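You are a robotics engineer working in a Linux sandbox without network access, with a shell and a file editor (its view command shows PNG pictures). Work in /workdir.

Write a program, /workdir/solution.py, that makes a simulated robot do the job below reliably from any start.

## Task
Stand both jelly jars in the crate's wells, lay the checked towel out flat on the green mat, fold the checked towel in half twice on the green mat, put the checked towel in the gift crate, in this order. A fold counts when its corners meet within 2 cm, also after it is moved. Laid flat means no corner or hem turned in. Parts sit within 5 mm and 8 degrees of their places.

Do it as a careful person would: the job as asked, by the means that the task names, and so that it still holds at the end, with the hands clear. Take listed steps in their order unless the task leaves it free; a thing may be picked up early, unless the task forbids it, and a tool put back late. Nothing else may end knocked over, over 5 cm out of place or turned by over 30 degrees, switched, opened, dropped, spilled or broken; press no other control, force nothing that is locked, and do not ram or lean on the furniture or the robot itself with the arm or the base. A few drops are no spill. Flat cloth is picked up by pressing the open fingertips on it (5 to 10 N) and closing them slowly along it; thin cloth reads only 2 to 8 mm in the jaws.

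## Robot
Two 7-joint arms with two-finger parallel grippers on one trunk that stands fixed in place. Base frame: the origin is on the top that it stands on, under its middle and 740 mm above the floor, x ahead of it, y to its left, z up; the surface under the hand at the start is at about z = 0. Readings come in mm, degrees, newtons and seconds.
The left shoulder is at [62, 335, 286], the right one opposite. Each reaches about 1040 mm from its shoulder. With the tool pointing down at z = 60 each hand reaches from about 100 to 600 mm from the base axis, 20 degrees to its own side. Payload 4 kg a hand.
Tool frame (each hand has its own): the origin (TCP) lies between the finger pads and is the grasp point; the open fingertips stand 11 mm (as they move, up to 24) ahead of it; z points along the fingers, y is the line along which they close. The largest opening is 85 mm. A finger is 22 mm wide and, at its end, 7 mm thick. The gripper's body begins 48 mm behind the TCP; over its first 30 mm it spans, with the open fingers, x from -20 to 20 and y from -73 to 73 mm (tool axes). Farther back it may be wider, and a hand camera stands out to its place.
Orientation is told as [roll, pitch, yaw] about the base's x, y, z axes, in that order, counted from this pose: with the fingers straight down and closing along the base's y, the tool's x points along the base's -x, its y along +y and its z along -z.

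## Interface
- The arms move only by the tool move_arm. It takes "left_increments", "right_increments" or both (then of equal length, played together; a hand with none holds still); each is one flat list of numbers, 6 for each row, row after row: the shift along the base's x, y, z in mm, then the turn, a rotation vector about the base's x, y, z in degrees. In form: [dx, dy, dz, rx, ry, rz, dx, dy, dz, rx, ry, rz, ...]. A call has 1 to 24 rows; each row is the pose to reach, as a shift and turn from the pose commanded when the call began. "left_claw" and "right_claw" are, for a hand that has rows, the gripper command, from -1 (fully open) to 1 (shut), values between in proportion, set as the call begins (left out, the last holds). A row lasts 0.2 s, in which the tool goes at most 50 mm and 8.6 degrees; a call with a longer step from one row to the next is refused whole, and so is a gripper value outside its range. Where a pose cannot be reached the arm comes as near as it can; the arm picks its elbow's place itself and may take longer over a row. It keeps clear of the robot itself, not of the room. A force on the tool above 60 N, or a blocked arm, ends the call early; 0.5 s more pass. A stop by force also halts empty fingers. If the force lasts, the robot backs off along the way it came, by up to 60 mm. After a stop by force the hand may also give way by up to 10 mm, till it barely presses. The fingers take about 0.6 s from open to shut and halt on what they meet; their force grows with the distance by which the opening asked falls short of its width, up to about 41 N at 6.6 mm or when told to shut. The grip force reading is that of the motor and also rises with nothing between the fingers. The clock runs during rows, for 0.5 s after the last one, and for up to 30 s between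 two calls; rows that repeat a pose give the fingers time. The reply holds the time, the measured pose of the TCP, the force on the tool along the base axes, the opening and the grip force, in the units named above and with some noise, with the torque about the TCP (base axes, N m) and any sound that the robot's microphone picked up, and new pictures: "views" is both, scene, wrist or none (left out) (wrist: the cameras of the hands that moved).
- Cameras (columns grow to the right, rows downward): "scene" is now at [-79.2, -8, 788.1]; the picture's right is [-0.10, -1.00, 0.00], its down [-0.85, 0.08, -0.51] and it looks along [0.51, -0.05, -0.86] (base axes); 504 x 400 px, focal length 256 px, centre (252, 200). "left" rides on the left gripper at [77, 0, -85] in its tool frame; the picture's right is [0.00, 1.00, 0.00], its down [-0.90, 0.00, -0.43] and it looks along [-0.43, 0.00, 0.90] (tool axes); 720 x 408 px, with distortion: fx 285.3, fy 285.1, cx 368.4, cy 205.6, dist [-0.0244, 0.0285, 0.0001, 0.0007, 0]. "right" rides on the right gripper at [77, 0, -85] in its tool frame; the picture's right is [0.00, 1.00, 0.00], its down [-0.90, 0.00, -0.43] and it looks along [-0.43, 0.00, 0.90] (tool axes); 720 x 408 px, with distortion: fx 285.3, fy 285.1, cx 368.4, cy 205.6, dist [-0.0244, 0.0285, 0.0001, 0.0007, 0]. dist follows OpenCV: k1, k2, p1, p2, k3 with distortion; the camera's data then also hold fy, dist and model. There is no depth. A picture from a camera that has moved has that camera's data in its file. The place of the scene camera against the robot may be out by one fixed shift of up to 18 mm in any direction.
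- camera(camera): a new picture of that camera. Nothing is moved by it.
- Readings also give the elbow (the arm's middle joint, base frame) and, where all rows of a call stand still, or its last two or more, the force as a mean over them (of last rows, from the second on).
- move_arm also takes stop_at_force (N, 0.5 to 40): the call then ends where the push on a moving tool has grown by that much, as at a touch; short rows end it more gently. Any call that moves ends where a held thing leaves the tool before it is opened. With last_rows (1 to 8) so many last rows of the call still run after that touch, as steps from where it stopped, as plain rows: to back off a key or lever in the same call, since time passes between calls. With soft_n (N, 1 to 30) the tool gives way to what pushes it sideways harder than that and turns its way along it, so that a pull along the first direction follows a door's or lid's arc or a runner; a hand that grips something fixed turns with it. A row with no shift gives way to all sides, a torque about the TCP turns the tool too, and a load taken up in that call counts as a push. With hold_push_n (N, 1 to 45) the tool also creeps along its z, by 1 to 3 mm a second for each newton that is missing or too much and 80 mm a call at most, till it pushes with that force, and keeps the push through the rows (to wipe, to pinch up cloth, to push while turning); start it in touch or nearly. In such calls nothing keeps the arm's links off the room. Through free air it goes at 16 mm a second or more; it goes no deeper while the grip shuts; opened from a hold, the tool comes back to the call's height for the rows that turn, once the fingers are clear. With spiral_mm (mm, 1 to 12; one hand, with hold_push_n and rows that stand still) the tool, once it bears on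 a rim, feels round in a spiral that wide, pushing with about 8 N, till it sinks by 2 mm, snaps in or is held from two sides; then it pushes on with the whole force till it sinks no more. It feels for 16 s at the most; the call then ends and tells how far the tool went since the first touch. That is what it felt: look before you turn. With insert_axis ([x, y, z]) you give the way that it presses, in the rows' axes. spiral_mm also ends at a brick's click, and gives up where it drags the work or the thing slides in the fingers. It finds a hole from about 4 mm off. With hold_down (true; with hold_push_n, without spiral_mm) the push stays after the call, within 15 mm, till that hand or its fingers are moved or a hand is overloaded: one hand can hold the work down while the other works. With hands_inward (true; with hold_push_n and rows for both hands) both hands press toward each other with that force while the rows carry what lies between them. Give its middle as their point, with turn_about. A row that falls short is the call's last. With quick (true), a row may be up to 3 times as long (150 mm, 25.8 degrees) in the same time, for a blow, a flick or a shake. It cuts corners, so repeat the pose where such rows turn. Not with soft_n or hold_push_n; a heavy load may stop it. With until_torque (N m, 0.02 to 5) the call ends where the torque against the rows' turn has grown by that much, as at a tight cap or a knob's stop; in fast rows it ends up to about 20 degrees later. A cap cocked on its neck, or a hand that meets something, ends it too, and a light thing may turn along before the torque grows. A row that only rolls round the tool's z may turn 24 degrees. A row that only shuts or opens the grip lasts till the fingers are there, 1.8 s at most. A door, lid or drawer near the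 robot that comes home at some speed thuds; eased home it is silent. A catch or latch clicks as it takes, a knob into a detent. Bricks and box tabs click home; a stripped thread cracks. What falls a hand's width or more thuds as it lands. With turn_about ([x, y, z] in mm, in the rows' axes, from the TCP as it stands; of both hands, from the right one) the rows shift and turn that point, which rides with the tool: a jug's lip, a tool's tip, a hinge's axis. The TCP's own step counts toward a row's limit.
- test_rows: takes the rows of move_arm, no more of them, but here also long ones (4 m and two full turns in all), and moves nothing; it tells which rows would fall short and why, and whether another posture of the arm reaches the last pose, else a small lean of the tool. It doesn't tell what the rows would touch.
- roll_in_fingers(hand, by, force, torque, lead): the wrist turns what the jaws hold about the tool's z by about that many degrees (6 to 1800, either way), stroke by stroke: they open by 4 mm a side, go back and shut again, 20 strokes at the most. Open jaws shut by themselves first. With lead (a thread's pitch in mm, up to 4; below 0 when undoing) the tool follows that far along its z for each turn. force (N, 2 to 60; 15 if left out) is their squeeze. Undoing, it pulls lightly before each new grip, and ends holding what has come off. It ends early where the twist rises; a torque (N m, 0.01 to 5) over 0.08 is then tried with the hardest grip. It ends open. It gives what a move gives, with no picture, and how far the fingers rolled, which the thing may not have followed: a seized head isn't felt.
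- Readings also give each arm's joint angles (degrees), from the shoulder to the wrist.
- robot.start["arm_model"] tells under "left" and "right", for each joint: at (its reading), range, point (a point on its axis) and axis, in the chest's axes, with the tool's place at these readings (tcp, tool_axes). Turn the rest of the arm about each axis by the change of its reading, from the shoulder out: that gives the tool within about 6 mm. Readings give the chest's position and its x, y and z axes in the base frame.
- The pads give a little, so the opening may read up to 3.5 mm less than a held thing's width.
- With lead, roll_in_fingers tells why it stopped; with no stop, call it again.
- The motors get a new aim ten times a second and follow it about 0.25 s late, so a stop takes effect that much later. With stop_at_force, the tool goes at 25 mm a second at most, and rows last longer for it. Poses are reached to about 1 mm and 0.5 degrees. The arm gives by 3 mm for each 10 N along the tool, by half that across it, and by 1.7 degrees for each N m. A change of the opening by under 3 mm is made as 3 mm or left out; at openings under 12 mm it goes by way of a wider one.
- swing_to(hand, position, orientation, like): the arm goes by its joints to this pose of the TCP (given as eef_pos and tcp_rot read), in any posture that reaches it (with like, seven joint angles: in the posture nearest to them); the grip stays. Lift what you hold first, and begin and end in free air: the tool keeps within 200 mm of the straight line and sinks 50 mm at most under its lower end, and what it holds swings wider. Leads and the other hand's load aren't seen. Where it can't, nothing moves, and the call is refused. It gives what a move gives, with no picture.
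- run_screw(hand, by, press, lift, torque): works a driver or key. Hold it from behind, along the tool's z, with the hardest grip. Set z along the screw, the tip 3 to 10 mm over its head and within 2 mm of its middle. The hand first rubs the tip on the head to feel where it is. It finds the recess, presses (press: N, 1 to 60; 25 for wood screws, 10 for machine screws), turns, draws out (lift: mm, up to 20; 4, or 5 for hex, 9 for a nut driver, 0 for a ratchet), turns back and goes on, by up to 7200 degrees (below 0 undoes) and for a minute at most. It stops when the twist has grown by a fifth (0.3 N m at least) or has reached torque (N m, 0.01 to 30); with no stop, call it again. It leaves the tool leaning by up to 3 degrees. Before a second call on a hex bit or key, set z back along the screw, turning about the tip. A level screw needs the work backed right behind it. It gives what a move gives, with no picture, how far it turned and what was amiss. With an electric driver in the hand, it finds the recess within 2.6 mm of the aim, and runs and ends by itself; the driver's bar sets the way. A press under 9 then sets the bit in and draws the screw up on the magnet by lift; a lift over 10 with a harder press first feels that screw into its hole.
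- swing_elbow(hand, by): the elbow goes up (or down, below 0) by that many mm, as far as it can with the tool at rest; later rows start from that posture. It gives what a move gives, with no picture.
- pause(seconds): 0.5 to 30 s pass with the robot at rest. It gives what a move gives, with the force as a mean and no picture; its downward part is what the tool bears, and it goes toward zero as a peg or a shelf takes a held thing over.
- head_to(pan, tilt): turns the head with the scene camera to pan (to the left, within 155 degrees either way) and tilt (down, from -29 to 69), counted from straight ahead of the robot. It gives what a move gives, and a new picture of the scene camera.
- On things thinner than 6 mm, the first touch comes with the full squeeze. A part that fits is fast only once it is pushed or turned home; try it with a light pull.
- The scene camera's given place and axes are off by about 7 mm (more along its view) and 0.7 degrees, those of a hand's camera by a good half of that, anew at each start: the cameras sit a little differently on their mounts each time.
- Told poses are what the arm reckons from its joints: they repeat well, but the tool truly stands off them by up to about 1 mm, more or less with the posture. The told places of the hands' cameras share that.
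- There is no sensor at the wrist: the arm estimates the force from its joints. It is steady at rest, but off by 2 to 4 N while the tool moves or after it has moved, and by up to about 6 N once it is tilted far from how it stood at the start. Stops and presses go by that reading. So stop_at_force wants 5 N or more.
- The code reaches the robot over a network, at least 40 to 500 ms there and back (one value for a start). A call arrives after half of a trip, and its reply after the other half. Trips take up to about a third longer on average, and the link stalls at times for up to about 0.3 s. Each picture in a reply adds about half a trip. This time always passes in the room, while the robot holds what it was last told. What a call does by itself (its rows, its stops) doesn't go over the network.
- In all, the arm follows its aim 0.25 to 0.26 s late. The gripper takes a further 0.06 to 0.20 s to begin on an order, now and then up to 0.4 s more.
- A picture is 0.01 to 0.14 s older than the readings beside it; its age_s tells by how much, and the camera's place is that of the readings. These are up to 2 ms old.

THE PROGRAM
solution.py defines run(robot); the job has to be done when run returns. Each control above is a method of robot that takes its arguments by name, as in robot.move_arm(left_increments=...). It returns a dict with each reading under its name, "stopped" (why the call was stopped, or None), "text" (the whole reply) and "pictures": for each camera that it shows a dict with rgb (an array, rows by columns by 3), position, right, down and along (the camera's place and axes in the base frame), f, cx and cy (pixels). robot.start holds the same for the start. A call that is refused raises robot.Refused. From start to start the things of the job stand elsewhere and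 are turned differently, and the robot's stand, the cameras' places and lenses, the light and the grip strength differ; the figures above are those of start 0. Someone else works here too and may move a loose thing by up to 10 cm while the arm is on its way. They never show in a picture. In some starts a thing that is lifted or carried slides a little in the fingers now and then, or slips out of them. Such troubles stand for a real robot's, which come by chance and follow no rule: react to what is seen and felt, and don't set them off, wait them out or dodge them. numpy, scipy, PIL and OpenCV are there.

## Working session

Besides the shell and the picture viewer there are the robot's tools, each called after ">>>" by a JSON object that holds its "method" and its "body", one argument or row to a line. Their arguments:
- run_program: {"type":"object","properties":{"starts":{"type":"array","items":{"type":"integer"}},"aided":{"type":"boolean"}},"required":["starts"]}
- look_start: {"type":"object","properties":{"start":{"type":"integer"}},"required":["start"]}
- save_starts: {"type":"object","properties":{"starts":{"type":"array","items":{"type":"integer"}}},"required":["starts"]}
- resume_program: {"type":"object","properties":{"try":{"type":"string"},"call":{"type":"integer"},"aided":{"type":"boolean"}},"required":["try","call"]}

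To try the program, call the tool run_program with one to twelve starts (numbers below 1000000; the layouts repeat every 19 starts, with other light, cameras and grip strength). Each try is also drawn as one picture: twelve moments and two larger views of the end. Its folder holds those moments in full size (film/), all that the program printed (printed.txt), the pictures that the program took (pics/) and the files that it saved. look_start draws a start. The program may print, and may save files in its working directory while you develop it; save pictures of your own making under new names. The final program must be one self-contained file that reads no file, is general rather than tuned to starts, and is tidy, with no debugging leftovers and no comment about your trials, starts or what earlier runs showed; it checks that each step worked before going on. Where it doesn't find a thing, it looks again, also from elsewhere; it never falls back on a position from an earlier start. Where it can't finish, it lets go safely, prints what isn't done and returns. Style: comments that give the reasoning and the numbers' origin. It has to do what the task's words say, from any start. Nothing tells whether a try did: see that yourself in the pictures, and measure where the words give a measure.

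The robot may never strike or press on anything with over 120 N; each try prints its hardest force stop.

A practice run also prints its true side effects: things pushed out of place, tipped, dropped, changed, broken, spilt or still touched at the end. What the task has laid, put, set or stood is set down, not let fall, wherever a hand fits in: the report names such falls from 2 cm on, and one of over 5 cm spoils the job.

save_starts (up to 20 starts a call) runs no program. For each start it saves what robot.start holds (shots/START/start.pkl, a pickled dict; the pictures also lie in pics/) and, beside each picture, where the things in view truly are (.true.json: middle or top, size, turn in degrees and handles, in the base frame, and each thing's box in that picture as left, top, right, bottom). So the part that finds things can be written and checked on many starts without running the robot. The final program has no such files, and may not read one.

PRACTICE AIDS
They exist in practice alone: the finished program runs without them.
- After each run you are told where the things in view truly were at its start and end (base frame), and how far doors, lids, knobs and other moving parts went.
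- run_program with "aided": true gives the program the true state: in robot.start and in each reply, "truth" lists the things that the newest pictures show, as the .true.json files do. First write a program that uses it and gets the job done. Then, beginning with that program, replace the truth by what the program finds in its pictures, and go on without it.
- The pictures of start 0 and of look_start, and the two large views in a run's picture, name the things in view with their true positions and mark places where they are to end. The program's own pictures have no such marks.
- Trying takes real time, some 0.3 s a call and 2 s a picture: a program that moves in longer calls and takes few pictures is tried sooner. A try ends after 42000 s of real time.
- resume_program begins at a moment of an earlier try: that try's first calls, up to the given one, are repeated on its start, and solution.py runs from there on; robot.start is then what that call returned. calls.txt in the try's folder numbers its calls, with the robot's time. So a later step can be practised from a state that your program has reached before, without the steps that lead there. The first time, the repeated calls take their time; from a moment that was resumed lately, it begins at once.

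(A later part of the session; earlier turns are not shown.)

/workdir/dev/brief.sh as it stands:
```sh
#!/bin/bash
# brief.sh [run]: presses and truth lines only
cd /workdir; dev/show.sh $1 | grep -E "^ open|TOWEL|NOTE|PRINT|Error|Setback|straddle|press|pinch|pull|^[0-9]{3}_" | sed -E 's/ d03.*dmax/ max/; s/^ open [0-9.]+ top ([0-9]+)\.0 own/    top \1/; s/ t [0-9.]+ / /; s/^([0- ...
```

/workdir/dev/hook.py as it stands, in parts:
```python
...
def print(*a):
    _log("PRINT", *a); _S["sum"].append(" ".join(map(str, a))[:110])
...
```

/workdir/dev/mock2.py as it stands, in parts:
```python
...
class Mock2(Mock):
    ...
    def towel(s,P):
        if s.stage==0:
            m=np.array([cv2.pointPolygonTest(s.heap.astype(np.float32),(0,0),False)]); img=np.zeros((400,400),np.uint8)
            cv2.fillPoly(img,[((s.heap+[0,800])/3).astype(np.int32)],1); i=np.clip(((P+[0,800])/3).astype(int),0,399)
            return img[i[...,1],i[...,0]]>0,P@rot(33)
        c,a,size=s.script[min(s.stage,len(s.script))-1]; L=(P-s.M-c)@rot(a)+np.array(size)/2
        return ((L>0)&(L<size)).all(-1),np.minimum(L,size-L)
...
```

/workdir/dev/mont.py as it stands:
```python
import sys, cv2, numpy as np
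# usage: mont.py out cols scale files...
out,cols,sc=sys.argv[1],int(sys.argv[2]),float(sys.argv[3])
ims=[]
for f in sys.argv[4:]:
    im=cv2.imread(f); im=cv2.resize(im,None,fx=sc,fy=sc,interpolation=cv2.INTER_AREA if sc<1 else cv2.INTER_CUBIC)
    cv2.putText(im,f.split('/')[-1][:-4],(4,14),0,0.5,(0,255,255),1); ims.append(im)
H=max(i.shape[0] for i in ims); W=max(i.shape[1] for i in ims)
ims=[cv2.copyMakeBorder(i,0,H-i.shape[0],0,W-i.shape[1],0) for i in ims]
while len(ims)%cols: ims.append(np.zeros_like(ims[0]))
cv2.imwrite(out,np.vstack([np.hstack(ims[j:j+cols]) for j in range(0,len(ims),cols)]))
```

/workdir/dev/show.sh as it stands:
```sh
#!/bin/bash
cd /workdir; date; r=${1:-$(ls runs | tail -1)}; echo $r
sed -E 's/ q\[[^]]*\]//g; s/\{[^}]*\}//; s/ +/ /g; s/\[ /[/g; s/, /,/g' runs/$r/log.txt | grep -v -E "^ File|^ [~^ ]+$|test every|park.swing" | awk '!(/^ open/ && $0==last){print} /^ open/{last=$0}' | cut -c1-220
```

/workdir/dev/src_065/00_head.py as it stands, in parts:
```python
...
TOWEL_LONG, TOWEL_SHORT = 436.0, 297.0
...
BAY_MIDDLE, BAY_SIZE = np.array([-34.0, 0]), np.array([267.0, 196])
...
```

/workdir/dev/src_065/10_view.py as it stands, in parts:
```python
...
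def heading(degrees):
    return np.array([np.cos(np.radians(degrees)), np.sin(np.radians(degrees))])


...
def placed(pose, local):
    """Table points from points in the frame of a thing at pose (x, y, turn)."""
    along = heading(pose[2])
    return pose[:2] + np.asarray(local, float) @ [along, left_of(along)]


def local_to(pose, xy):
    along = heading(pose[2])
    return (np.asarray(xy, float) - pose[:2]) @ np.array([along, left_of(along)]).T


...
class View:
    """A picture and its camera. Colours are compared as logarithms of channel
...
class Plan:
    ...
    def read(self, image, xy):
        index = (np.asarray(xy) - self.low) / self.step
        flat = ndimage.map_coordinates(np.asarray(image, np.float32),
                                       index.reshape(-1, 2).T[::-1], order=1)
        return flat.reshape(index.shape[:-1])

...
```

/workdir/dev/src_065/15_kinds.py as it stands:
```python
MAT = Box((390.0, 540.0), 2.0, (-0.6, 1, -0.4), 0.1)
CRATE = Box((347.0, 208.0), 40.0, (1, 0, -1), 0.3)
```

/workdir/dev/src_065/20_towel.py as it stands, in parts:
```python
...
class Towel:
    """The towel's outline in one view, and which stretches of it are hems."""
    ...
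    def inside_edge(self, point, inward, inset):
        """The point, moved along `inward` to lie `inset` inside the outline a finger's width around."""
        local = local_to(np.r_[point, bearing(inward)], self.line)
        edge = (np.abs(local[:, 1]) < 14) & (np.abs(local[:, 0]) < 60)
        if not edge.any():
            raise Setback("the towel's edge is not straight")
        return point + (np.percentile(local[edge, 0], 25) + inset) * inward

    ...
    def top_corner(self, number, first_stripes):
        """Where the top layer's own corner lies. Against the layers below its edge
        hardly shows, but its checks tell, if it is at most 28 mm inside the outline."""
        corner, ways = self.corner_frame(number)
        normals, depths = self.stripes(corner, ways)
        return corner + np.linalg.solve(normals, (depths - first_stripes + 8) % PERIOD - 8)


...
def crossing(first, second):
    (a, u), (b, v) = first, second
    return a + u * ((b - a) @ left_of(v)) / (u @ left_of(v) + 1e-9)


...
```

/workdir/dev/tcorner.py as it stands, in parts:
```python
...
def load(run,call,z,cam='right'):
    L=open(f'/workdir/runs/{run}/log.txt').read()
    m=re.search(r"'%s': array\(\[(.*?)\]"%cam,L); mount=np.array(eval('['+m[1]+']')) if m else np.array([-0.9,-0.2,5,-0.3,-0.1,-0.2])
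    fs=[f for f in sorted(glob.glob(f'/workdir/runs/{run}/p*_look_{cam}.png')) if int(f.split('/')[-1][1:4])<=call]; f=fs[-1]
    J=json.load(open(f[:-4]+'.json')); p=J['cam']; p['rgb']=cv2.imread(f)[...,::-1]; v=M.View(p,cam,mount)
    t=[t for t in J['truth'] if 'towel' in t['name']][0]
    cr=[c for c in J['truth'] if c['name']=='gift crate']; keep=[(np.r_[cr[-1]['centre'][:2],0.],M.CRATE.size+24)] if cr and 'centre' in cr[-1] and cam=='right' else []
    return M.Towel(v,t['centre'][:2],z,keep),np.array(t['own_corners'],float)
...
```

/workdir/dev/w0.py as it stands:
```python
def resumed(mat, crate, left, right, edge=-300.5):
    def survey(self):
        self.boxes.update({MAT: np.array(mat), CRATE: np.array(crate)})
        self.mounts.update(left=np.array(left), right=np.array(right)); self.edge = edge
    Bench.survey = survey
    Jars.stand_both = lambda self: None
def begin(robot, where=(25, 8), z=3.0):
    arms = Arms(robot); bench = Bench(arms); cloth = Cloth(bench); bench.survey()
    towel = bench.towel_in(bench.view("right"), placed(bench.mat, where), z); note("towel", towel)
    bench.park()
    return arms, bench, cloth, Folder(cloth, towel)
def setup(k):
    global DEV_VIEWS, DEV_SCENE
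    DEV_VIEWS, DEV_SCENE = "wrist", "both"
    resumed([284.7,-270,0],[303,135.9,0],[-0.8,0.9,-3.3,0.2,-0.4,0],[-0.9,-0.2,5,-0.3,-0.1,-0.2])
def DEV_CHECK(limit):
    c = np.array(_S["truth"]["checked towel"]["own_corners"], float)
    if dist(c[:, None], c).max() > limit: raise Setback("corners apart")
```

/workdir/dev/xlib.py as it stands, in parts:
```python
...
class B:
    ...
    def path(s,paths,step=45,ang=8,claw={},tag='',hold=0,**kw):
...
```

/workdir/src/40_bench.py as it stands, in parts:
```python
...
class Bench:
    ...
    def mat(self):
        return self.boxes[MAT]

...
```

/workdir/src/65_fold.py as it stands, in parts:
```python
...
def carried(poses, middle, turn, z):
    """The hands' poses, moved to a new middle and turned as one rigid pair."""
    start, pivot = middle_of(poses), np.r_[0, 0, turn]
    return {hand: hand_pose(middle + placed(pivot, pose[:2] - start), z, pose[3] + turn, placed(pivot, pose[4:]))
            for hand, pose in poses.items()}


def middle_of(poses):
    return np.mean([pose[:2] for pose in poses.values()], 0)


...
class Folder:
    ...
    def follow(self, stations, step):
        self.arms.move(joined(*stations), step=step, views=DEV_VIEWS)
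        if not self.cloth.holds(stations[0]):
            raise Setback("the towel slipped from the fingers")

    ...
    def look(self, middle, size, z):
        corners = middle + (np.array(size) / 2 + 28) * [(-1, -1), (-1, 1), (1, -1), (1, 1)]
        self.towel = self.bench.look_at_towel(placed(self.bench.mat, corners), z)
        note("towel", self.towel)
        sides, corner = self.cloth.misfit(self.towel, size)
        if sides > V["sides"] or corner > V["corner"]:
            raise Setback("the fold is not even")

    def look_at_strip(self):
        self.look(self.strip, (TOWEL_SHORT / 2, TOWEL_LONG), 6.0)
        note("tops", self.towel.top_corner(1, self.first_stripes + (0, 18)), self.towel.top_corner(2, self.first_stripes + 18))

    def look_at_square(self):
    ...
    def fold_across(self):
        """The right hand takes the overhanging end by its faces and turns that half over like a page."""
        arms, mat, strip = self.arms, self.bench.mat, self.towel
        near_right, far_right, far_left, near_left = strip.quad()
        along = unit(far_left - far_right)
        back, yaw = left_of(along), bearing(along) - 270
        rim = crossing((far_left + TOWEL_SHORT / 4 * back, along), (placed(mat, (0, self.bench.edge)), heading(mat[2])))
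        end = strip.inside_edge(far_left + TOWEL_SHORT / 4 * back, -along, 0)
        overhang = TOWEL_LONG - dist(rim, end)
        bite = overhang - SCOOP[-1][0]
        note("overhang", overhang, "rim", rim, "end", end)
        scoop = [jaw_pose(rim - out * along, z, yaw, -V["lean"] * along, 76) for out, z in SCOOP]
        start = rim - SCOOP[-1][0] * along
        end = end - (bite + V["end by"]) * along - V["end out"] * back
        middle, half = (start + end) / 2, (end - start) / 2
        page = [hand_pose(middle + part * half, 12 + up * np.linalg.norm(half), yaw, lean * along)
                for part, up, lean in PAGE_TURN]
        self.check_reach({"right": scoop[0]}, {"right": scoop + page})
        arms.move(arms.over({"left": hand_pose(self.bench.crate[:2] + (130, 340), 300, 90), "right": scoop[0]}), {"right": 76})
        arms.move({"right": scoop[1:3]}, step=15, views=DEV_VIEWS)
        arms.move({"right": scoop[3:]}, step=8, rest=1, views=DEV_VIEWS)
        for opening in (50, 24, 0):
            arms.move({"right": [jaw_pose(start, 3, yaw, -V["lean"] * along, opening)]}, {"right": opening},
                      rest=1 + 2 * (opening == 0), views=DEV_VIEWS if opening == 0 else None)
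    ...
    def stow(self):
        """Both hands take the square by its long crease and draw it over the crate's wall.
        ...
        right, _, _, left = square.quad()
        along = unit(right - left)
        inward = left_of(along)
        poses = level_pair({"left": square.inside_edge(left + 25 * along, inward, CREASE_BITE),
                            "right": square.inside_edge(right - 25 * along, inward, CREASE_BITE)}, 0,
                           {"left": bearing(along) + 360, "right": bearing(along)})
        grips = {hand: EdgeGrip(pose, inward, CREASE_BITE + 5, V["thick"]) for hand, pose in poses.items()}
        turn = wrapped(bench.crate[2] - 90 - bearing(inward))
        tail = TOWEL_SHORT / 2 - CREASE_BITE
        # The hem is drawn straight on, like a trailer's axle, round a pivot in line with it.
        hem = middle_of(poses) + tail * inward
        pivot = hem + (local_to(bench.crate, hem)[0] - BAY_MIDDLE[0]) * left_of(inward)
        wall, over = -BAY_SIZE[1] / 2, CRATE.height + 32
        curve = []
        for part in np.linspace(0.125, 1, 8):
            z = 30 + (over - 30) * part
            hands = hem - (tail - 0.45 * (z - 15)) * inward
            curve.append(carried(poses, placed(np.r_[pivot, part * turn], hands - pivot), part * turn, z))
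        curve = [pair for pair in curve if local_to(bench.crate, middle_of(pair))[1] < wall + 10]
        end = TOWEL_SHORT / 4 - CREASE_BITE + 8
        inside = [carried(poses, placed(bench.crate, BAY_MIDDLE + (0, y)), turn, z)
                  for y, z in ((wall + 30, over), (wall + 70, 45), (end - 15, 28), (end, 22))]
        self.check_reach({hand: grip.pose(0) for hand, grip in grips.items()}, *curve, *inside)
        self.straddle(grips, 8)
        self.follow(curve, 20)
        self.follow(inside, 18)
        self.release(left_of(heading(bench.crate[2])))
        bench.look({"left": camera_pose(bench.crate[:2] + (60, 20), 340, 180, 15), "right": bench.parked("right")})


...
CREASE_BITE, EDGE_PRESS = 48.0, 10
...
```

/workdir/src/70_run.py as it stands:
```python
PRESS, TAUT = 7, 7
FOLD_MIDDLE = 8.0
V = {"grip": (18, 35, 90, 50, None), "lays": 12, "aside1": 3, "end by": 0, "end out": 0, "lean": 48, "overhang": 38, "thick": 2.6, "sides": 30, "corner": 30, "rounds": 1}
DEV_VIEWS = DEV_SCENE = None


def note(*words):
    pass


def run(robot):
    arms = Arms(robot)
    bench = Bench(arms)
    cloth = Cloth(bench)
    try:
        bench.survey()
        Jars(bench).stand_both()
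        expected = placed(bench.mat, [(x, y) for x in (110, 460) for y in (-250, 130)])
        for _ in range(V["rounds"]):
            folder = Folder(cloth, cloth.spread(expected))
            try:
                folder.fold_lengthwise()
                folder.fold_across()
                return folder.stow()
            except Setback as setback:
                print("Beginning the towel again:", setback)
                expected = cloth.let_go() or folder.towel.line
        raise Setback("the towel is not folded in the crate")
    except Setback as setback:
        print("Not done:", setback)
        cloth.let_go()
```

```bash
cd /workdir && dev/show.sh | cut -c1-200
```

```text
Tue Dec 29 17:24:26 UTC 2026
067_start7
TOWEL 0 area 0.98 open 1.0 top 16.0 own [[168,-56,3],[460,-52,6],[465,-482,3],[170,-476,4]] d03 420 d12 430 d01 292 d23 295 dmax 519
3 fold_lengthwise t 175.8 l:[332.2 -38.6 157.8 90.4 0.1 -0.3] F[0.0,1.6,1.7] w51.1 r:[335. -454.4 157.7 -269.5 0. -0.1] F[0.4,3.3,1.5] w51.1 
4 fold_lengthwise t 177.0 l:[316.7 -72.7 60.3 90.3 0. -0.1] F[0.7,0.8,0.1] w51.1 r:[320.4 -458.3 60.2 -269.5 0.1 -0.2] F[-1.4,1.8,1.2] w51.1 
5 fold_lengthwise t 177.9 l:[317.8 -71.1 7.7 90.3 0.1 -0.1] F[0.2,-0.1,0.4] w51.1 r:[319.3 -457.7 7.5 -269.5 -0.1 0.2] F[-0.1,0.5,1.4] w51.1 
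6 fold_lengthwise.press t 179.7 l:[318. -71.8 0.4 90.3 -0. -0. ] F[-1.4,0.9,7.1] w51.6 [-0.3,-0.22] r:[319.9 -458. 1.7 -269.5 -0.2 0.3] F[-0.3,0.9,3.1] w51.1 [-0.07,-0.14]
7 fold_lengthwise.press t 181.5 l:[318.1 -71.8 0.4 90.3 -0. -0. ] F[-1.5,1.1,7.8] w51.6 [-0.29,-0.25] r:[320. -458.1 1.2 -269.5 -0.1 0.4] F[-0.8,0.6,8.2] w51.6 [-0.01,-0.04]
8 fold_lengthwise t 184.6 l:[317.4 -72.5 3.9 90.2 -0.1 0.3] F[-1.7,0.6,8.3] w2.4 [-0.32,-0.12] r:[319.5 -458.3 4.4 -269.6 -0.1 0.4] F[-1.7,1.7,9.2] w2.9 [-0.01,-0.21]
9 fold_lengthwise t 185.7 l:[317.5 -70.8 24.7 90.3 -0. 0.1] F[-0.1,0.1,-0.5] w2.4 r:[318.8 -457.7 25.4 -269.7 -0.1 0.2] F[-0.1,2.5,-0.2] w2.4 
 open 0.88 top 43.0 own [[193,-50,3],[440,-50,7],[444,-482,3],[195,-482,4]] d03 432 d12 432 d01 247 d23 249 dmax 500
10 fold_lengthwise t 189.5 l:[512.8 -114.5 144.6 90.3 -0. -0. ] F[0.0,0.6,-0.8] w2.4 r:[513.2 -500.5 145.8 -269.7 -0.1 0.3] F[0.0,2.0,1.9] w2.4 
 open 0.1 top 163.0 own [[512,-96,17],[521,-95,18],[517,-527,20],[513,-521,17]] d03 425 d12 432 d01 9 d23 8 dmax 432
11 fold_lengthwise t 192.8 l:[340.2 -113.6 15. 89.8 -0.1 0.1] F[0.7,0.6,0.6] w2.4 r:[339.5 -499.7 13.9 -270.3 -0.2 -0.3] F[1.5,1.6,3.3] w2.9 
 open 0.48 top 32.0 own [[463,-91,6],[466,-93,10],[466,-524,5],[459,-524,3]] d03 433 d12 431 d01 5 d23 7 dmax 433
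12 fold_lengthwise t 194.3 l:[340.2 -113.6 14.9 89.8 -0.1 0.1] F[0.7,0.7,0.7] w2.4 r:[339.6 -499.7 14. -270.3 -0.2 -0.3] F[1.4,1.5,3.2] w2.9 
13 fold_lengthwise t 196.7 l:[323.9 -197.4 13.8 89.8 -0.1 0. ] F[-0.1,0.7,0.0] w2.4 r:[324.2 -583.7 14.6 -270.2 0.4 -0. ] F[-0.8,2.4,2.5] w2.9 
 open 0.47 top 32.0 own [[441,-170,7],[444,-173,10],[446,-597,-20],[438,-594,-19]] d03 425 d12 425 d01 5 d23 9 dmax 428
14 fold_lengthwise.release t 197.8 l:[315.5 -196.8 13.7 89.8 0.4 -0. ] F[0.0,-0.1,-0.7] w36.5 r:[315.8 -583.8 14. -270.2 0.4 -0. ] F[0.8,1.1,0.0] w36.7 
15 fold_lengthwise.release t 199.7 l:[316. -197.3 140. 89.8 0.1 -0.3] F[-0.1,1.2,0.2] w36.5 r:[315.8 -583.9 140.5 -270.2 0.4 0.1] F[0.4,1.7,-0.4] w36.7 
 open 0.5 top 16.0 own [[441,-170,7],[444,-173,10],[446,-591,-24],[439,-589,-25]] d03 420 d12 419 d01 5 d23 7 dmax 422
17 look.try_move t 204.8 l:[420.3 150.2 259.6 90.2 0. -0.1] F[-0.7,-1.0,-0.7] w85.2 r:[301.9 -390.3 217.9 -179.7 -12.1 0. ] F[0.2,-1.2,1.5] w85.2 
TOWEL 18 area 0.45 open 0.5 top 16.0 own [[441,-170,7],[444,-173,10],[446,-591,-24],[439,-589,-25]] d03 420 d12 419 d01 5 d23 7 dmax 422
NOTE quad [[309.0,-573.0],[454.0,-570.0],[448.0,-170.0],[303.0,-172.0]] sides [145.2 400.2 144.8 401.6] lacking [3.4 6.4 4.1 0.9] area 0.891
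Traceback (most recent call last):
<run_path>.Setback: the fold is not even
```

```bash
cd /workdir && ls runs | tail -2 && ls runs/067_start7 | grep png && python3 dev/mont.py view/m.png 2 1.0 runs/067_start7/p013*right.png runs/067_start7/p015*right.png runs/067_start7/p017*right.png runs/067_start7/p015*left.png
```

```text
066_start206
067_start7
film.png
p009_fold_lengthwise_left.png
p009_fold_lengthwise_right.png
p010_fold_lengthwise_left.png
p010_fold_lengthwise_right.png
p011_fold_lengthwise_left.png
p011_fold_lengthwise_right.png
p013_fold_lengthwise_left.png
p013_fold_lengthwise_right.png
p015_release_left.png
p015_release_right.png
p017_try_move_left.png
p017_try_move_right.png
t01_000.png
t02_018.png
```

View /workdir/view/m.png

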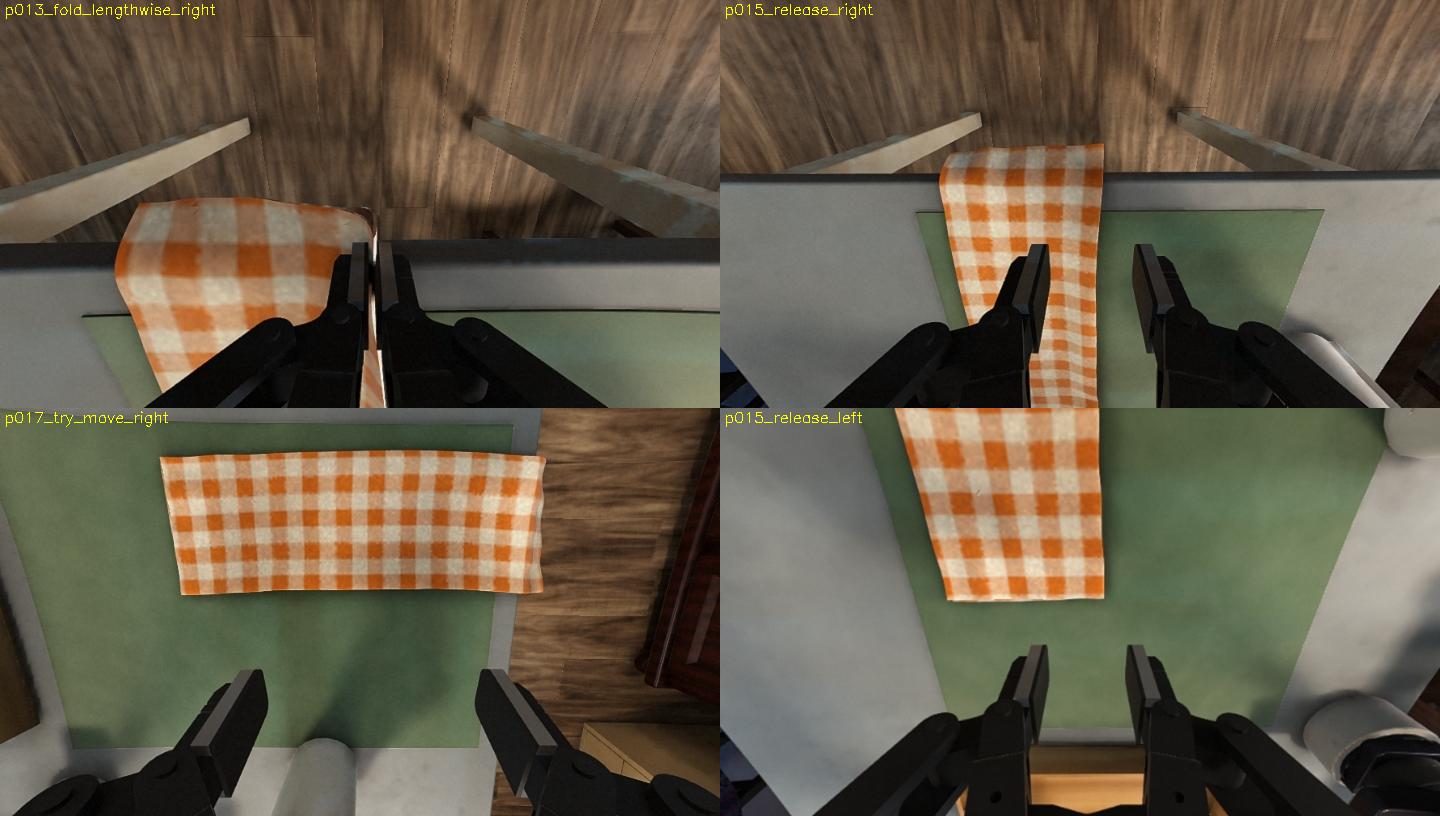

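```bash
cd /workdir && python3 - <<'EOF'
p='src/65_fold.py'; s=open(p).read()
s=s.replace("self.look(self.strip, (TOWEL_SHORT / 2, TOWEL_LONG), 6.0)","self.look(self.strip, (TOWEL_SHORT / 2, TOWEL_LONG - V[\"overhang\"] + 8), 6.0)")
s=s.replace('''        note("tops", self.towel.top_corner(1, self.first_stripes + (0, 18)), self.towel.top_corner(2, self.first_stripes + 18))
''','')
open(p,'w').write(s)
EOF
cat > dev/w2.py <<'EOF'
def _run(robot):
    arms, bench, cloth, folder = begin(robot, (95, -120), 6.0)
    folder.first_stripes = np.array([29, 13.5])
    folder.fold_across()
    DEV_CHECK(40)
    folder.stow()
EOF
dev/build.sh "dev/w0.py dev/w2.py"; tail -4 runs/067_start7/calls.txt
```

```text
1742 solution.py
76 199.7 s move_arm
77 199.9 s test_rows
78 204.8 s move_arm
79 208.5 s swing_to
```

>>> {"method": "resume_program", "body": {
  "try": "067_start7",
  "call": 78,
  "aided": true
}}

```text
start 7: the program ran to its end; ended at 253 s after 19 calls; force stops 0; side effects: none; picture: runs/068_start7/film.png
truly, at the start (base frame, mm): cactus jelly jar middle [473.0, 343.0, 41.0], turned 130.0 degrees; cactus jelly jar middle [281.0, 343.0, 41.0], turned -121.0 degrees; checked towel middle [612.0, -312.0, 19.0], its own corners [[735.0, -411.0, 16.0], [636.0, -414.0, 5.0], [522.0, -248.0, 1.0], [665.0, -242.0, 24.0]], 22% lying open; green mat top [285.0, -270.0, 2.0], turned 90.0 degrees; gift crate top [269.0, 135.0, 5.0], turned 90.0 degrees; gift crate middle [303.0, 135.0, 20.0], turned 90.0 degrees
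truly, at the end (base frame, mm): cactus jelly jar middle [473.0, 343.0, 41.0], turned 130.0 degrees; cactus jelly jar middle [281.0, 343.0, 41.0], turned -121.0 degrees; checked towel middle [377.0, -276.0, 6.0], its own corners [[441.0, -170.0, 4.0], [444.0, -173.0, 8.0], [436.0, -170.0, 8.0], [433.0, -178.0, 11.0]], 27% lying open; green mat top [285.0, -270.0, 2.0], turned 90.0 degrees; gift crate top [269.0, 135.0, 5.0], turned 90.0 degrees; gift crate middle [303.0, 135.0, 20.0], turned 90.0 degrees
0.45 | 0.24[13,9,6,9] | w()
    ~~~~~~~~~~~^^
  File "solution.py", line 1587, in stow
    self.check_reach({hand: grip.pose(0) for hand, grip in grips.items()}, *curve, *inside)
    ~~~~~~~~~~~~~~~~^^^^^^^^^^^^^^^^^^^^^^^^^^^^^^^^^^^^^^^^^^^^^^^^^^^^^^^^^^^^^^^^^^^^^^^
  File "solution.py", line 1457, in check_reach
    raise Setback("the arms cannot follow the fold")
<run_path>.Setback: the arms cannot follow the fold
 | sim 253s wall 171s
```

```bash
cd /workdir && dev/show.sh | cut -c1-200
```

```text
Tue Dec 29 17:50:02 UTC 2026
068_start7
TOWEL 0 area 0.45 open 0.5 top 16.0 own [[441,-170,7],[444,-173,10],[446,-591,-24],[439,-589,-25]] d03 420 d12 419 d01 5 d23 7 dmax 422
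NOTE overhang 35.79625283837578 rim [381.2 -570.5] end [373. -170.4]
3 fold_across t 214.5 l:[432.4 475.9 300.1 90.1 -0. 0.2] F[-0.6,-0.8,0.8] w85.2 r:[381.6 -589.7 21.7 -178.5 1.3 -48.1] F[1.5,1.2,1.7] w76.3 
4 fold_across t 216.3 r:[380.5 -544.8 -25.4 -179.1 0.8 -47.8] F[0.7,-0.6,2.2] w76.3 
 open 0.5 top 16.0 own [[441,-170,7],[444,-173,10],[446,-590,-24],[439,-588,-25]] d03 419 d12 418 d01 5 d23 7 dmax 421
5 fold_across t 218.7 r:[380.8 -547.8 22.2 -178.8 0.9 -48.1] F[1.2,0.2,0.0] w76.3 
 open 0.5 top 20.0 own [[441,-170,7],[444,-173,10],[436,-596,-14],[432,-595,-14]] d03 426 d12 424 d01 5 d23 4 dmax 427
6 fold_across t 219.7 r:[380.5 -560.6 19.4 -178.8 0.9 -48.1] F[1.5,2.4,0.5] w50.4 
7 fold_across t 220.7 r:[381.5 -570.5 11.4 -178.8 0.9 -48.1] F[1.6,1.9,1.3] w24.5 
8 fold_across t 222.1 r:[381.3 -580.5 4.7 -179. 1.1 -47.8] F[1.1,0.4,2.8] w2.9 
 open 0.5 top 20.0 own [[441,-170,7],[444,-173,10],[440,-602,2],[433,-598,-4]] d03 428 d12 429 d01 5 d23 10 dmax 432
9 fold_across t 226.1 r:[375.6 -301.7 140.6 -178.8 -0.6 16.1] F[-1.7,-0.3,1.0] w2.4 
 open 0.28 top 158.0 own [[441,-170,7],[444,-173,10],[439,-281,152],[432,-289,149]] d03 185 d12 178 d01 5 d23 11 dmax 185
10 fold_across t 229.1 r:[374. -198.4 14.4 -178.9 -0.7 38.4] F[-1.2,-1.4,9.1] w2.9 
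 open 0.26 top 29.0 own [[441,-170,5],[444,-173,9],[436,-171,13],[429,-181,16]] d03 20 d12 9 d01 6 d23 13 dmax 20
11 fold_across t 230.3 r:[373.4 -205.8 16.8 -178.8 -0.7 37.4] F[-1.1,1.7,0.5] w24.0 
12 fold_across t 232.4 r:[373. -168.8 18.6 -178.8 -0.6 37.9] F[-1.6,-0.9,3.1] w24.0 
 open 0.27 top 20.0 own [[441,-170,4],[444,-173,8],[436,-170,8],[433,-178,11]] d03 13 d12 9 d01 6 d23 9 dmax 13
13 fold_across t 234.4 r:[374.1 -167.1 140.5 -179. -0.9 38.1] F[-0.5,-0.6,1.0] w24.0 
15 look.try_move t 238.4 l:[420.3 149.5 260. 89.7 0.1 -0.1] F[0.3,0.6,0.7] w85.2 r:[301.7 -282. 217.8 -179.8 -11.9 0.2] F[1.2,0.3,0.2] w85.2 
TOWEL 16 area 0.24 open 0.27 top 20.0 own [[441,-170,4],[444,-173,8],[436,-170,8],[433,-178,11]] d03 13 d12 9 d01 6 d23 9 dmax 13
NOTE quad [[306.0,-387.0],[452.0,-386.0],[444.0,-167.0],[294.0,-175.0]] sides [146.7 219.7 150.3 211.7] lacking [1.5 4.2 7.2 4.3] area 0.974
NOTE tops [435. -178.7]
17 look.try_move t 248.3 l:[400.1 195.7 298. 180.1 -12.1 -0. ] F[-0.9,-0.3,-0.3] w85.2 r:[420.4 -429.4 259.5 -90. 0.1 0.1] F[0.1,1.3,1.8] w85.2 
19 test right hand would fall short: row 12,13 (row 12: the arm would meet the other arm; short by 22.0 mm and 5.0 degrees; another posture of the arm reaches the last pose)
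Traceback (most recent call last):
<run_path>.Setback: the arms cannot follow the fold
```

```bash
cd /workdir && ls runs | tail -2 && python3 dev/mont.py view/m.png 2 0.9 runs/068_start7/p00[589]*right.png runs/068_start7/p01[025]*right.png; grep -E "^(18|19) " runs/068_start7/log.txt | cut -c1-300
```

```text
067_start7
068_start7
18 park.swing t 253.2 {'hand': 'left', 'position': [420.0, 150.0, 283.0], 'orientation': [0.0, 0.0, 89.99999999999999], 'like': [-10, 25, -45, 90, 18, 75, 55]} 
19 test right hand would fall short: row 12, 13 (row 12: the arm would meet the other arm; short by 22.0 mm and 5.0 degrees; another posture of the arm reaches the last pose)
```

View /workdir/view/m.png

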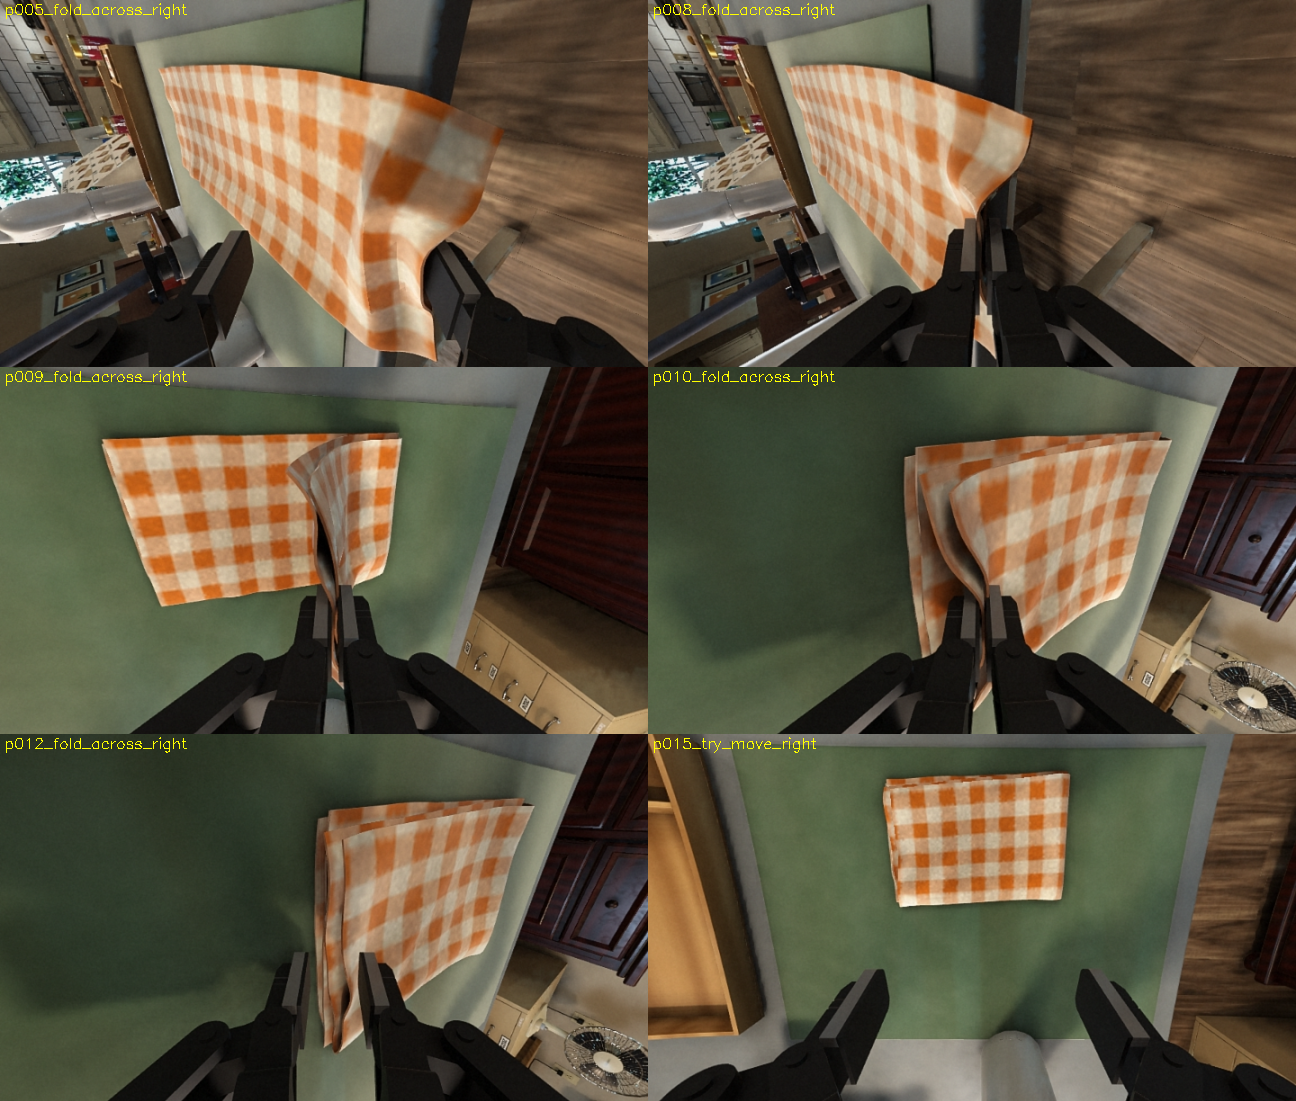

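```bash
cd /workdir && python3 dev/folds.py 065_start7 066_start195 066_start194 066_start204 066_start199 2>&1 | grep -E "^0|look|stow|straddle|release" | cut -c1-150 | awk '/^0/{print;n=0;next}{a[n++]=$0; print}' | tail -64; tail -5 runs/068_start7/calls.txt
```

```text
065_start7
066_start195
  118 release w35.5/36.0         [[163,-203,3],[165,-202,5],[162,228,14],[162,234,3]] r3 l13 max437
  look                           [[163,-203,3],[165,-202,5],[162,228,14],[162,234,3]] r3 l13 max437
  130 straddle w5.5              [[138,-182,15],[144,-174,35],[162,228,14],[162,234,3]] r22 l13 max417
  131 straddle w4.3              [[140,-180,34],[152,-168,48],[162,228,14],[162,234,3]] r22 l13 max416
  look                           [[165,219,16],[159,233,13],[163,228,13],[162,234,3]] r16 l12 max20
  look                           [[165,230,11],[159,235,9],[164,231,9],[162,234,3]] r8 l7 max9
  161 straddle w4.0/10.8         [[167,227,12],[160,236,9],[166,232,9],[162,234,3]] r12 l7 max12
  162 straddle w4.0/8.4          [[168,220,13],[164,230,9],[173,223,12],[169,228,3]] r11 l11 max13
  163 stow w4.0/7.2              [[88,257,14],[95,265,12],[90,245,14],[94,252,3]] r11 l14 max21
  164 stow w4.0/7.2              [[76,329,14],[87,334,9],[77,319,17],[80,317,7]] r13 l11 max20
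  166 release w36.0/36.0         [[78,331,14],[88,336,9],[78,321,17],[82,319,7]] r12 l11 max20
  167 look w85.2/85.2            [[78,331,14],[88,336,9],[78,321,17],[82,319,7]] r12 l11 max20
066_start194
  113 release w36.4/36.4         [[165,-203,3],[167,-201,7],[165,235,6],[165,231,3]] r5 l5 max439
  look                           [[165,-203,3],[167,-201,7],[165,235,6],[165,231,3]] r5 l5 max439
  125 straddle w4.8              [[156,-169,8],[160,-161,21],[166,233,5],[165,231,3]] r16 l3 max403
  126 straddle w4.8              [[155,-165,26],[159,-158,41],[165,233,5],[165,231,3]] r17 l3 max400
  look                           [[169,217,11],[167,233,11],[166,233,6],[165,231,3]] r16 l4 max17
  look                           [[168,236,9],[168,249,9],[166,234,5],[166,232,3]] r13 l3 max18
  look                           [[167,256,7],[168,266,6],[166,240,4],[166,233,3]] r10 l7 max33
  164 straddle w8.8/7.9          [[165,258,6],[166,266,4],[165,240,4],[166,233,3]] r8 l7 max33
  165 straddle w3.6/3.1          [[160,262,6],[160,271,3],[160,244,4],[161,236,3]] r9 l8 max35
  166 stow w3.6/3.1              [[112,277,34],[87,280,6],[73,279,8],[72,290,8]] r38 l11 max49
  167 stow w3.6/3.1              [[98,334,6],[103,338,6],[76,337,6],[66,333,6]] r6 l11 max37
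  169 release w36.4/36.0         [[99,333,7],[104,336,7],[77,338,6],[67,334,6]] r6 l11 max37
  170 look w85.2/85.2            [[99,333,7],[104,336,7],[77,338,6],[67,334,6]] r6 l11 max37
066_start204
  101 release w36.4/36.4         [[160,-201,3],[168,-202,5],[169,231,4],[163,232,3]] r8 l6 max434
  look                           [[160,-201,3],[168,-202,5],[169,231,4],[163,232,3]] r8 l6 max434
  113 straddle w3.6              [[150,-172,11],[149,-181,16],[169,228,4],[163,232,3]] r10 l7 max413
  114 straddle w3.6              [[152,-169,31],[153,-176,37],[169,228,4],[163,232,3]] r9 l7 max410
  look                           [[166,219,10],[171,239,5],[169,228,4],[163,232,3]] r21 l7 max21
  look                           [[171,243,9],[176,260,3],[173,241,4],[166,243,3]] r19 l7 max20
  look                           [[178,257,7],[177,266,3],[173,241,4],[166,242,3]] r10 l7 max26
  155 straddle w6.5/7.6          [[180,255,8],[180,265,3],[178,240,3],[171,242,3]] r11 l7 max25
  156 straddle w4.0/2.4          [[174,260,8],[173,270,3],[176,243,5],[171,243,3]] r11 l5 max27
  157 stow w4.0/2.4              [[110,288,13],[117,294,13],[96,279,5],[93,282,5]] r9 l4 max28
  158 stow w4.0/2.4              [[89,332,12],[101,335,6],[78,331,8],[75,331,6]] r14 l4 max26
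  160 release w36.0/36.4         [[89,332,11],[101,335,6],[78,331,8],[75,331,6]] r13 l4 max26
  161 look w85.2/85.2            [[89,332,11],[101,335,6],[78,331,8],[75,331,6]] r13 l4 max26
066_start199
  131 release w36.4/36.4         [[163,-204,3],[168,-204,5],[166,228,12],[162,231,4]] r5 l9 max436
  look                           [[163,-204,3],[168,-204,5],[166,228,12],[162,231,4]] r5 l9 max436
  143 straddle w5.0              [[122,-175,7],[121,-180,11],[166,226,11],[162,231,3]] r6 l10 max414
  144 straddle w4.3              [[120,-174,22],[118,-181,31],[166,226,11],[162,231,3]] r12 l10 max416
  look                           [[129,218,31],[160,214,38],[165,228,14],[162,231,3]] r32 l12 max45
  look                           [[134,243,33],[161,238,37],[168,231,5],[162,231,3]] r28 l6 max46
  look                           [[136,265,30],[159,265,32],[168,233,5],[162,231,3]] r23 l7 max52
93 238.4 s move_arm
94 244.2 s swing_to
95 248.3 s move_arm
96 253.2 s swing_to
97 253.2 s test_rows
```

```bash
cd /workdir && python3 - <<'EOF'
p='src/65_fold.py'; s=open(p).read()
a=s.index("        tail = TOWEL_SHORT / 2 - CREASE_BITE\n"); b=s.index("        end = TOWEL_SHORT / 4 - CREASE_BITE + 8")
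s=s[:a]+'''        wall, over = -BAY_SIZE[1] / 2, CRATE.height + 32
        start = local_to(bench.crate, middle_of(poses))
        way = BAY_MIDDLE + (0, wall - 15) - start
        curve = [carried(poses, placed(bench.crate, start + way * (aside, on)), turned * turn, z)
                 for aside, on, turned, z in STOW_CURVE]
'''+s[b:]
s=s.replace('''        self.follow(curve, 20)
''','''        self.follow(curve[:3], 20)
        self.follow(curve[3:], 20)
''')
s+='''STOW_CURVE = ((0.1, 0.12, 0.02, 27), (0.27, 0.27, 0.12, 27), (0.48, 0.42, 0.3, 28), (0.68, 0.57, 0.53, 32),
              (0.85, 0.72, 0.76, 42), (0.96, 0.86, 0.93, 58), (1, 1, 1, 70))
'''
s=s.replace('''        rim = crossing((far_left + TOWEL_SHORT / 4 * back, along), (placed(mat, (0, self.bench.edge)), heading(mat[2])))
        end = strip.inside_edge(far_left + TOWEL_SHORT / 4 * back, -along, 0)
''','''        rim = crossing((far_left, along), (placed(mat, (0, self.bench.edge)), heading(mat[2])))
        rim = strip.inside_edge(rim + 25 * along, back, TOWEL_SHORT / 4) - 25 * along
        end = strip.inside_edge(strip.inside_edge(far_left - 25 * along, back, TOWEL_SHORT / 4), -along, 0)
''')
s=s.replace("middle + part * half, 12 + up","middle + part * half, 15 + up")
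open(p,'w').write(s)
p='src/70_run.py'; s=open(p).read()
s=s.replace('"end out": 0,','"end out": 6,')
open(p,'w').write(s)
EOF
cat > dev/w3.py <<'EOF'
def _run(robot):
    arms, bench, cloth, folder = begin(robot, (95, 0), 10.0)
    folder.first_stripes = np.array([29, 13.5])
    bench.look_at_crate = lambda: None
    folder.stow()
EOF
cat > dev/tq.py <<'EOF'
import sys; sys.path.insert(0,'/workdir/dev')
import json,cv2,numpy as np
exec(''.join(open(f'/workdir/src/{f}').read() for f in ('00_head.py','10_view.py','15_kinds.py','20_towel.py')))
f='/workdir/runs/067_start7/p017_try_move_right'
j=json.load(open(f+'.json')); p=j['cam']; p['rgb']=cv2.imread(f+'.png')[...,::-1]
t=Towel(View(p,'right',np.array([-0.9,-0.2,5,-0.3,-0.1,-0.2])),(380,-390),6.0)
for y in range(-560,-170,30): print(y, t.inside_edge(np.array([450.,y]),np.array([-1.,0]),0).round(1), t.inside_edge(np.array([300.,y]),np.array([1.,0]),0).round(1))
EOF
python3 dev/tq.py; dev/build.sh "dev/w0.py dev/w3.py"
```

```text
-560 [ 448.7 -560. ] [ 302.6 -560. ]
-530 [ 450. -530.] [ 304.4 -530. ]
-500 [ 452.5 -500. ] [ 306.3 -500. ]
-470 [ 452.9 -470. ] [ 307.5 -470. ]
-440 [ 453.7 -440. ] [ 306.3 -440. ]
-410 [ 453.7 -410. ] [ 306.3 -410. ]
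-380 [ 452.5 -380. ] [ 306.2 -380. ]
-350 [ 452.5 -350. ] [ 305. -350.]
-320 [ 451.8 -320. ] [ 305.3 -320. ]
-290 [ 451.2 -290. ] [ 305. -290.]
-260 [ 448.7 -260. ] [ 302.5 -260. ]
-230 [ 448.7 -230. ] [ 301.5 -230. ]
-200 [ 446.6 -200. ] [ 300. -200.]
1739 solution.py
```

>>> {"method": "resume_program", "body": {
  "try": "068_start7",
  "call": 93,
  "aided": true
}}

```text
start 7: the program ran to its end; ended at 279 s after 17 calls; force stops 0; side effects: none; picture: runs/069_start7/film.png
truly, at the start (base frame, mm): cactus jelly jar middle [473.0, 343.0, 41.0], turned 130.0 degrees; cactus jelly jar middle [281.0, 343.0, 41.0], turned -121.0 degrees; checked towel middle [612.0, -312.0, 19.0], its own corners [[735.0, -411.0, 16.0], [636.0, -414.0, 5.0], [522.0, -248.0, 1.0], [665.0, -242.0, 24.0]], 22% lying open; green mat top [285.0, -270.0, 2.0], turned 90.0 degrees; gift crate top [269.0, 135.0, 5.0], turned 90.0 degrees; gift crate middle [303.0, 135.0, 20.0], turned 90.0 degrees
truly, at the end (base frame, mm): cactus jelly jar middle [473.0, 343.0, 41.0], turned 130.0 degrees; cactus jelly jar middle [281.0, 343.0, 41.0], turned -121.0 degrees; checked towel middle [226.0, 105.0, 19.0], its own corners [[201.0, -29.0, 3.0], [200.0, -29.0, 5.0], [376.0, 82.0, 6.0], [354.0, 79.0, 8.0]], 35% lying open; green mat top [285.0, -270.0, 2.0], turned 90.0 degrees; gift crate top [269.0, 135.0, 5.0], turned 90.0 degrees; gift crate middle [303.0, 135.0, 20.0], turned 90.0 degrees; press lever middle [190.0, 480.0, 25.0], turned 180.0 degrees; press lid middle [348.0, 515.0, 21.0], turned 90.0 degrees
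0.24 | sim 279s wall 275s
```

```bash
cd /workdir && dev/brief.sh
```

```text
069_start7
TOWEL 0 area 0.24 open 0.27 top 20.0 own [[441,-170,4],[444,-173,8],[436,-170,8],[433,-178,11]] max 13
3 straddle l:[347.9 -94. 175.9 273.3 -2.3 -0.4] F[-0.4,1.2,-0.2] w53.3 r:[352.9 -381.8 175.8 -86.4 -2.7 -0.2] F[-0.6,0.2,1.0] w53.3 
4 straddle l:[316.5 -199.5 70. 273.3 -2.4 -0.2] F[-0.5,0.4,0.9] w53.3 r:[323.4 -362.3 70.9 -86.4 -2.7 -0.2] F[-1.2,2.5,0.6] w53.3 
5 straddle l:[317.2 -198.9 8.5 273.3 -2.5 -0. ] F[0.0,0.5,-0.3] w53.3 r:[324.5 -361.4 8.2 -87. 0.5 -0.5] F[0.0,1.2,1.8] w53.3 
6 press l:[319.3 -198.8 0.1 273.5 -3.1 -0.1] F[0.4,4.2,9.0] w54.5 [-0.35,-0.31] r:[325.8 -360.8 4.2 -86.9 0.1 -0.4] F[0.1,2.0,9.1] w54.0 [-0.07,-0.18]
7 straddle l:[323.6 -199.3 2. 273.2 -3.4 -0.2] F[0.9,3.5,12.0] w42.7 [-0.09,-0.34] r:[329.6 -360.8 5.5 -86.7 0. -0.4] F[0.7,3.9,11.2] w42.0 [-0.41,-0.25]
8 straddle l:[328.2 -199.8 4.5 273.1 -4. 0.1] F[-0.1,1.8,12.3] w28.8 [-0.21,-0.36] r:[334.8 -360.8 6.7 -86.6 -1.5 -0.5] F[-1.9,5.0,11.5] w27.6 [-0.23,-0.26]
9 straddle l:[333.9 -199.9 5.3 273.1 -6.1 -0.3] F[-0.3,-1.8,10.9] w15.6 [-0.31,-0.37] r:[341.4 -360.2 7.3 -87. -2.1 -0.9] F[-3.4,5.7,12.3] w14.4 [-0.15,-0.17]
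10 straddle l:[339.6 -200.7 5.8 273.1 -7.8 -0.1] F[-3.7,-2.7,9.0] w7.9 [-0.31,-0.24] r:[348.7 -359.2 7.3 -86.6 -3.7 -1.4] F[-4.5,4.9,8.8] w3.6 [0.09,-0.12]
    top 38 [[441,-169,3],[444,-170,6],[433,-165,6],[433,-180,9]] max 15
11 straddle l:[333.3 -196.4 20.4 273.2 -7.8 -0.5] F[-0.8,-3.9,-1.2] w6.5 r:[341.9 -360.7 25. -86.8 -3.5 -1.1] F[-0.8,3.7,-0.1] w2.4 
    top 45 [[439,-172,3],[442,-173,8],[423,-165,6],[425,-184,9]] max 21
    top 59 [[442,-185,3],[443,-185,10],[434,-94,3],[428,-110,5]] max 92
    top 94 [[246,-165,4],[246,-166,9],[375,-42,3],[355,-42,5]] max 179
    top 71 [[201,-29,3],[199,-29,5],[377,83,6],[355,79,8]] max 210
    top 71 [[201,-29,3],[200,-29,5],[376,82,6],[354,79,8]] max 208
```

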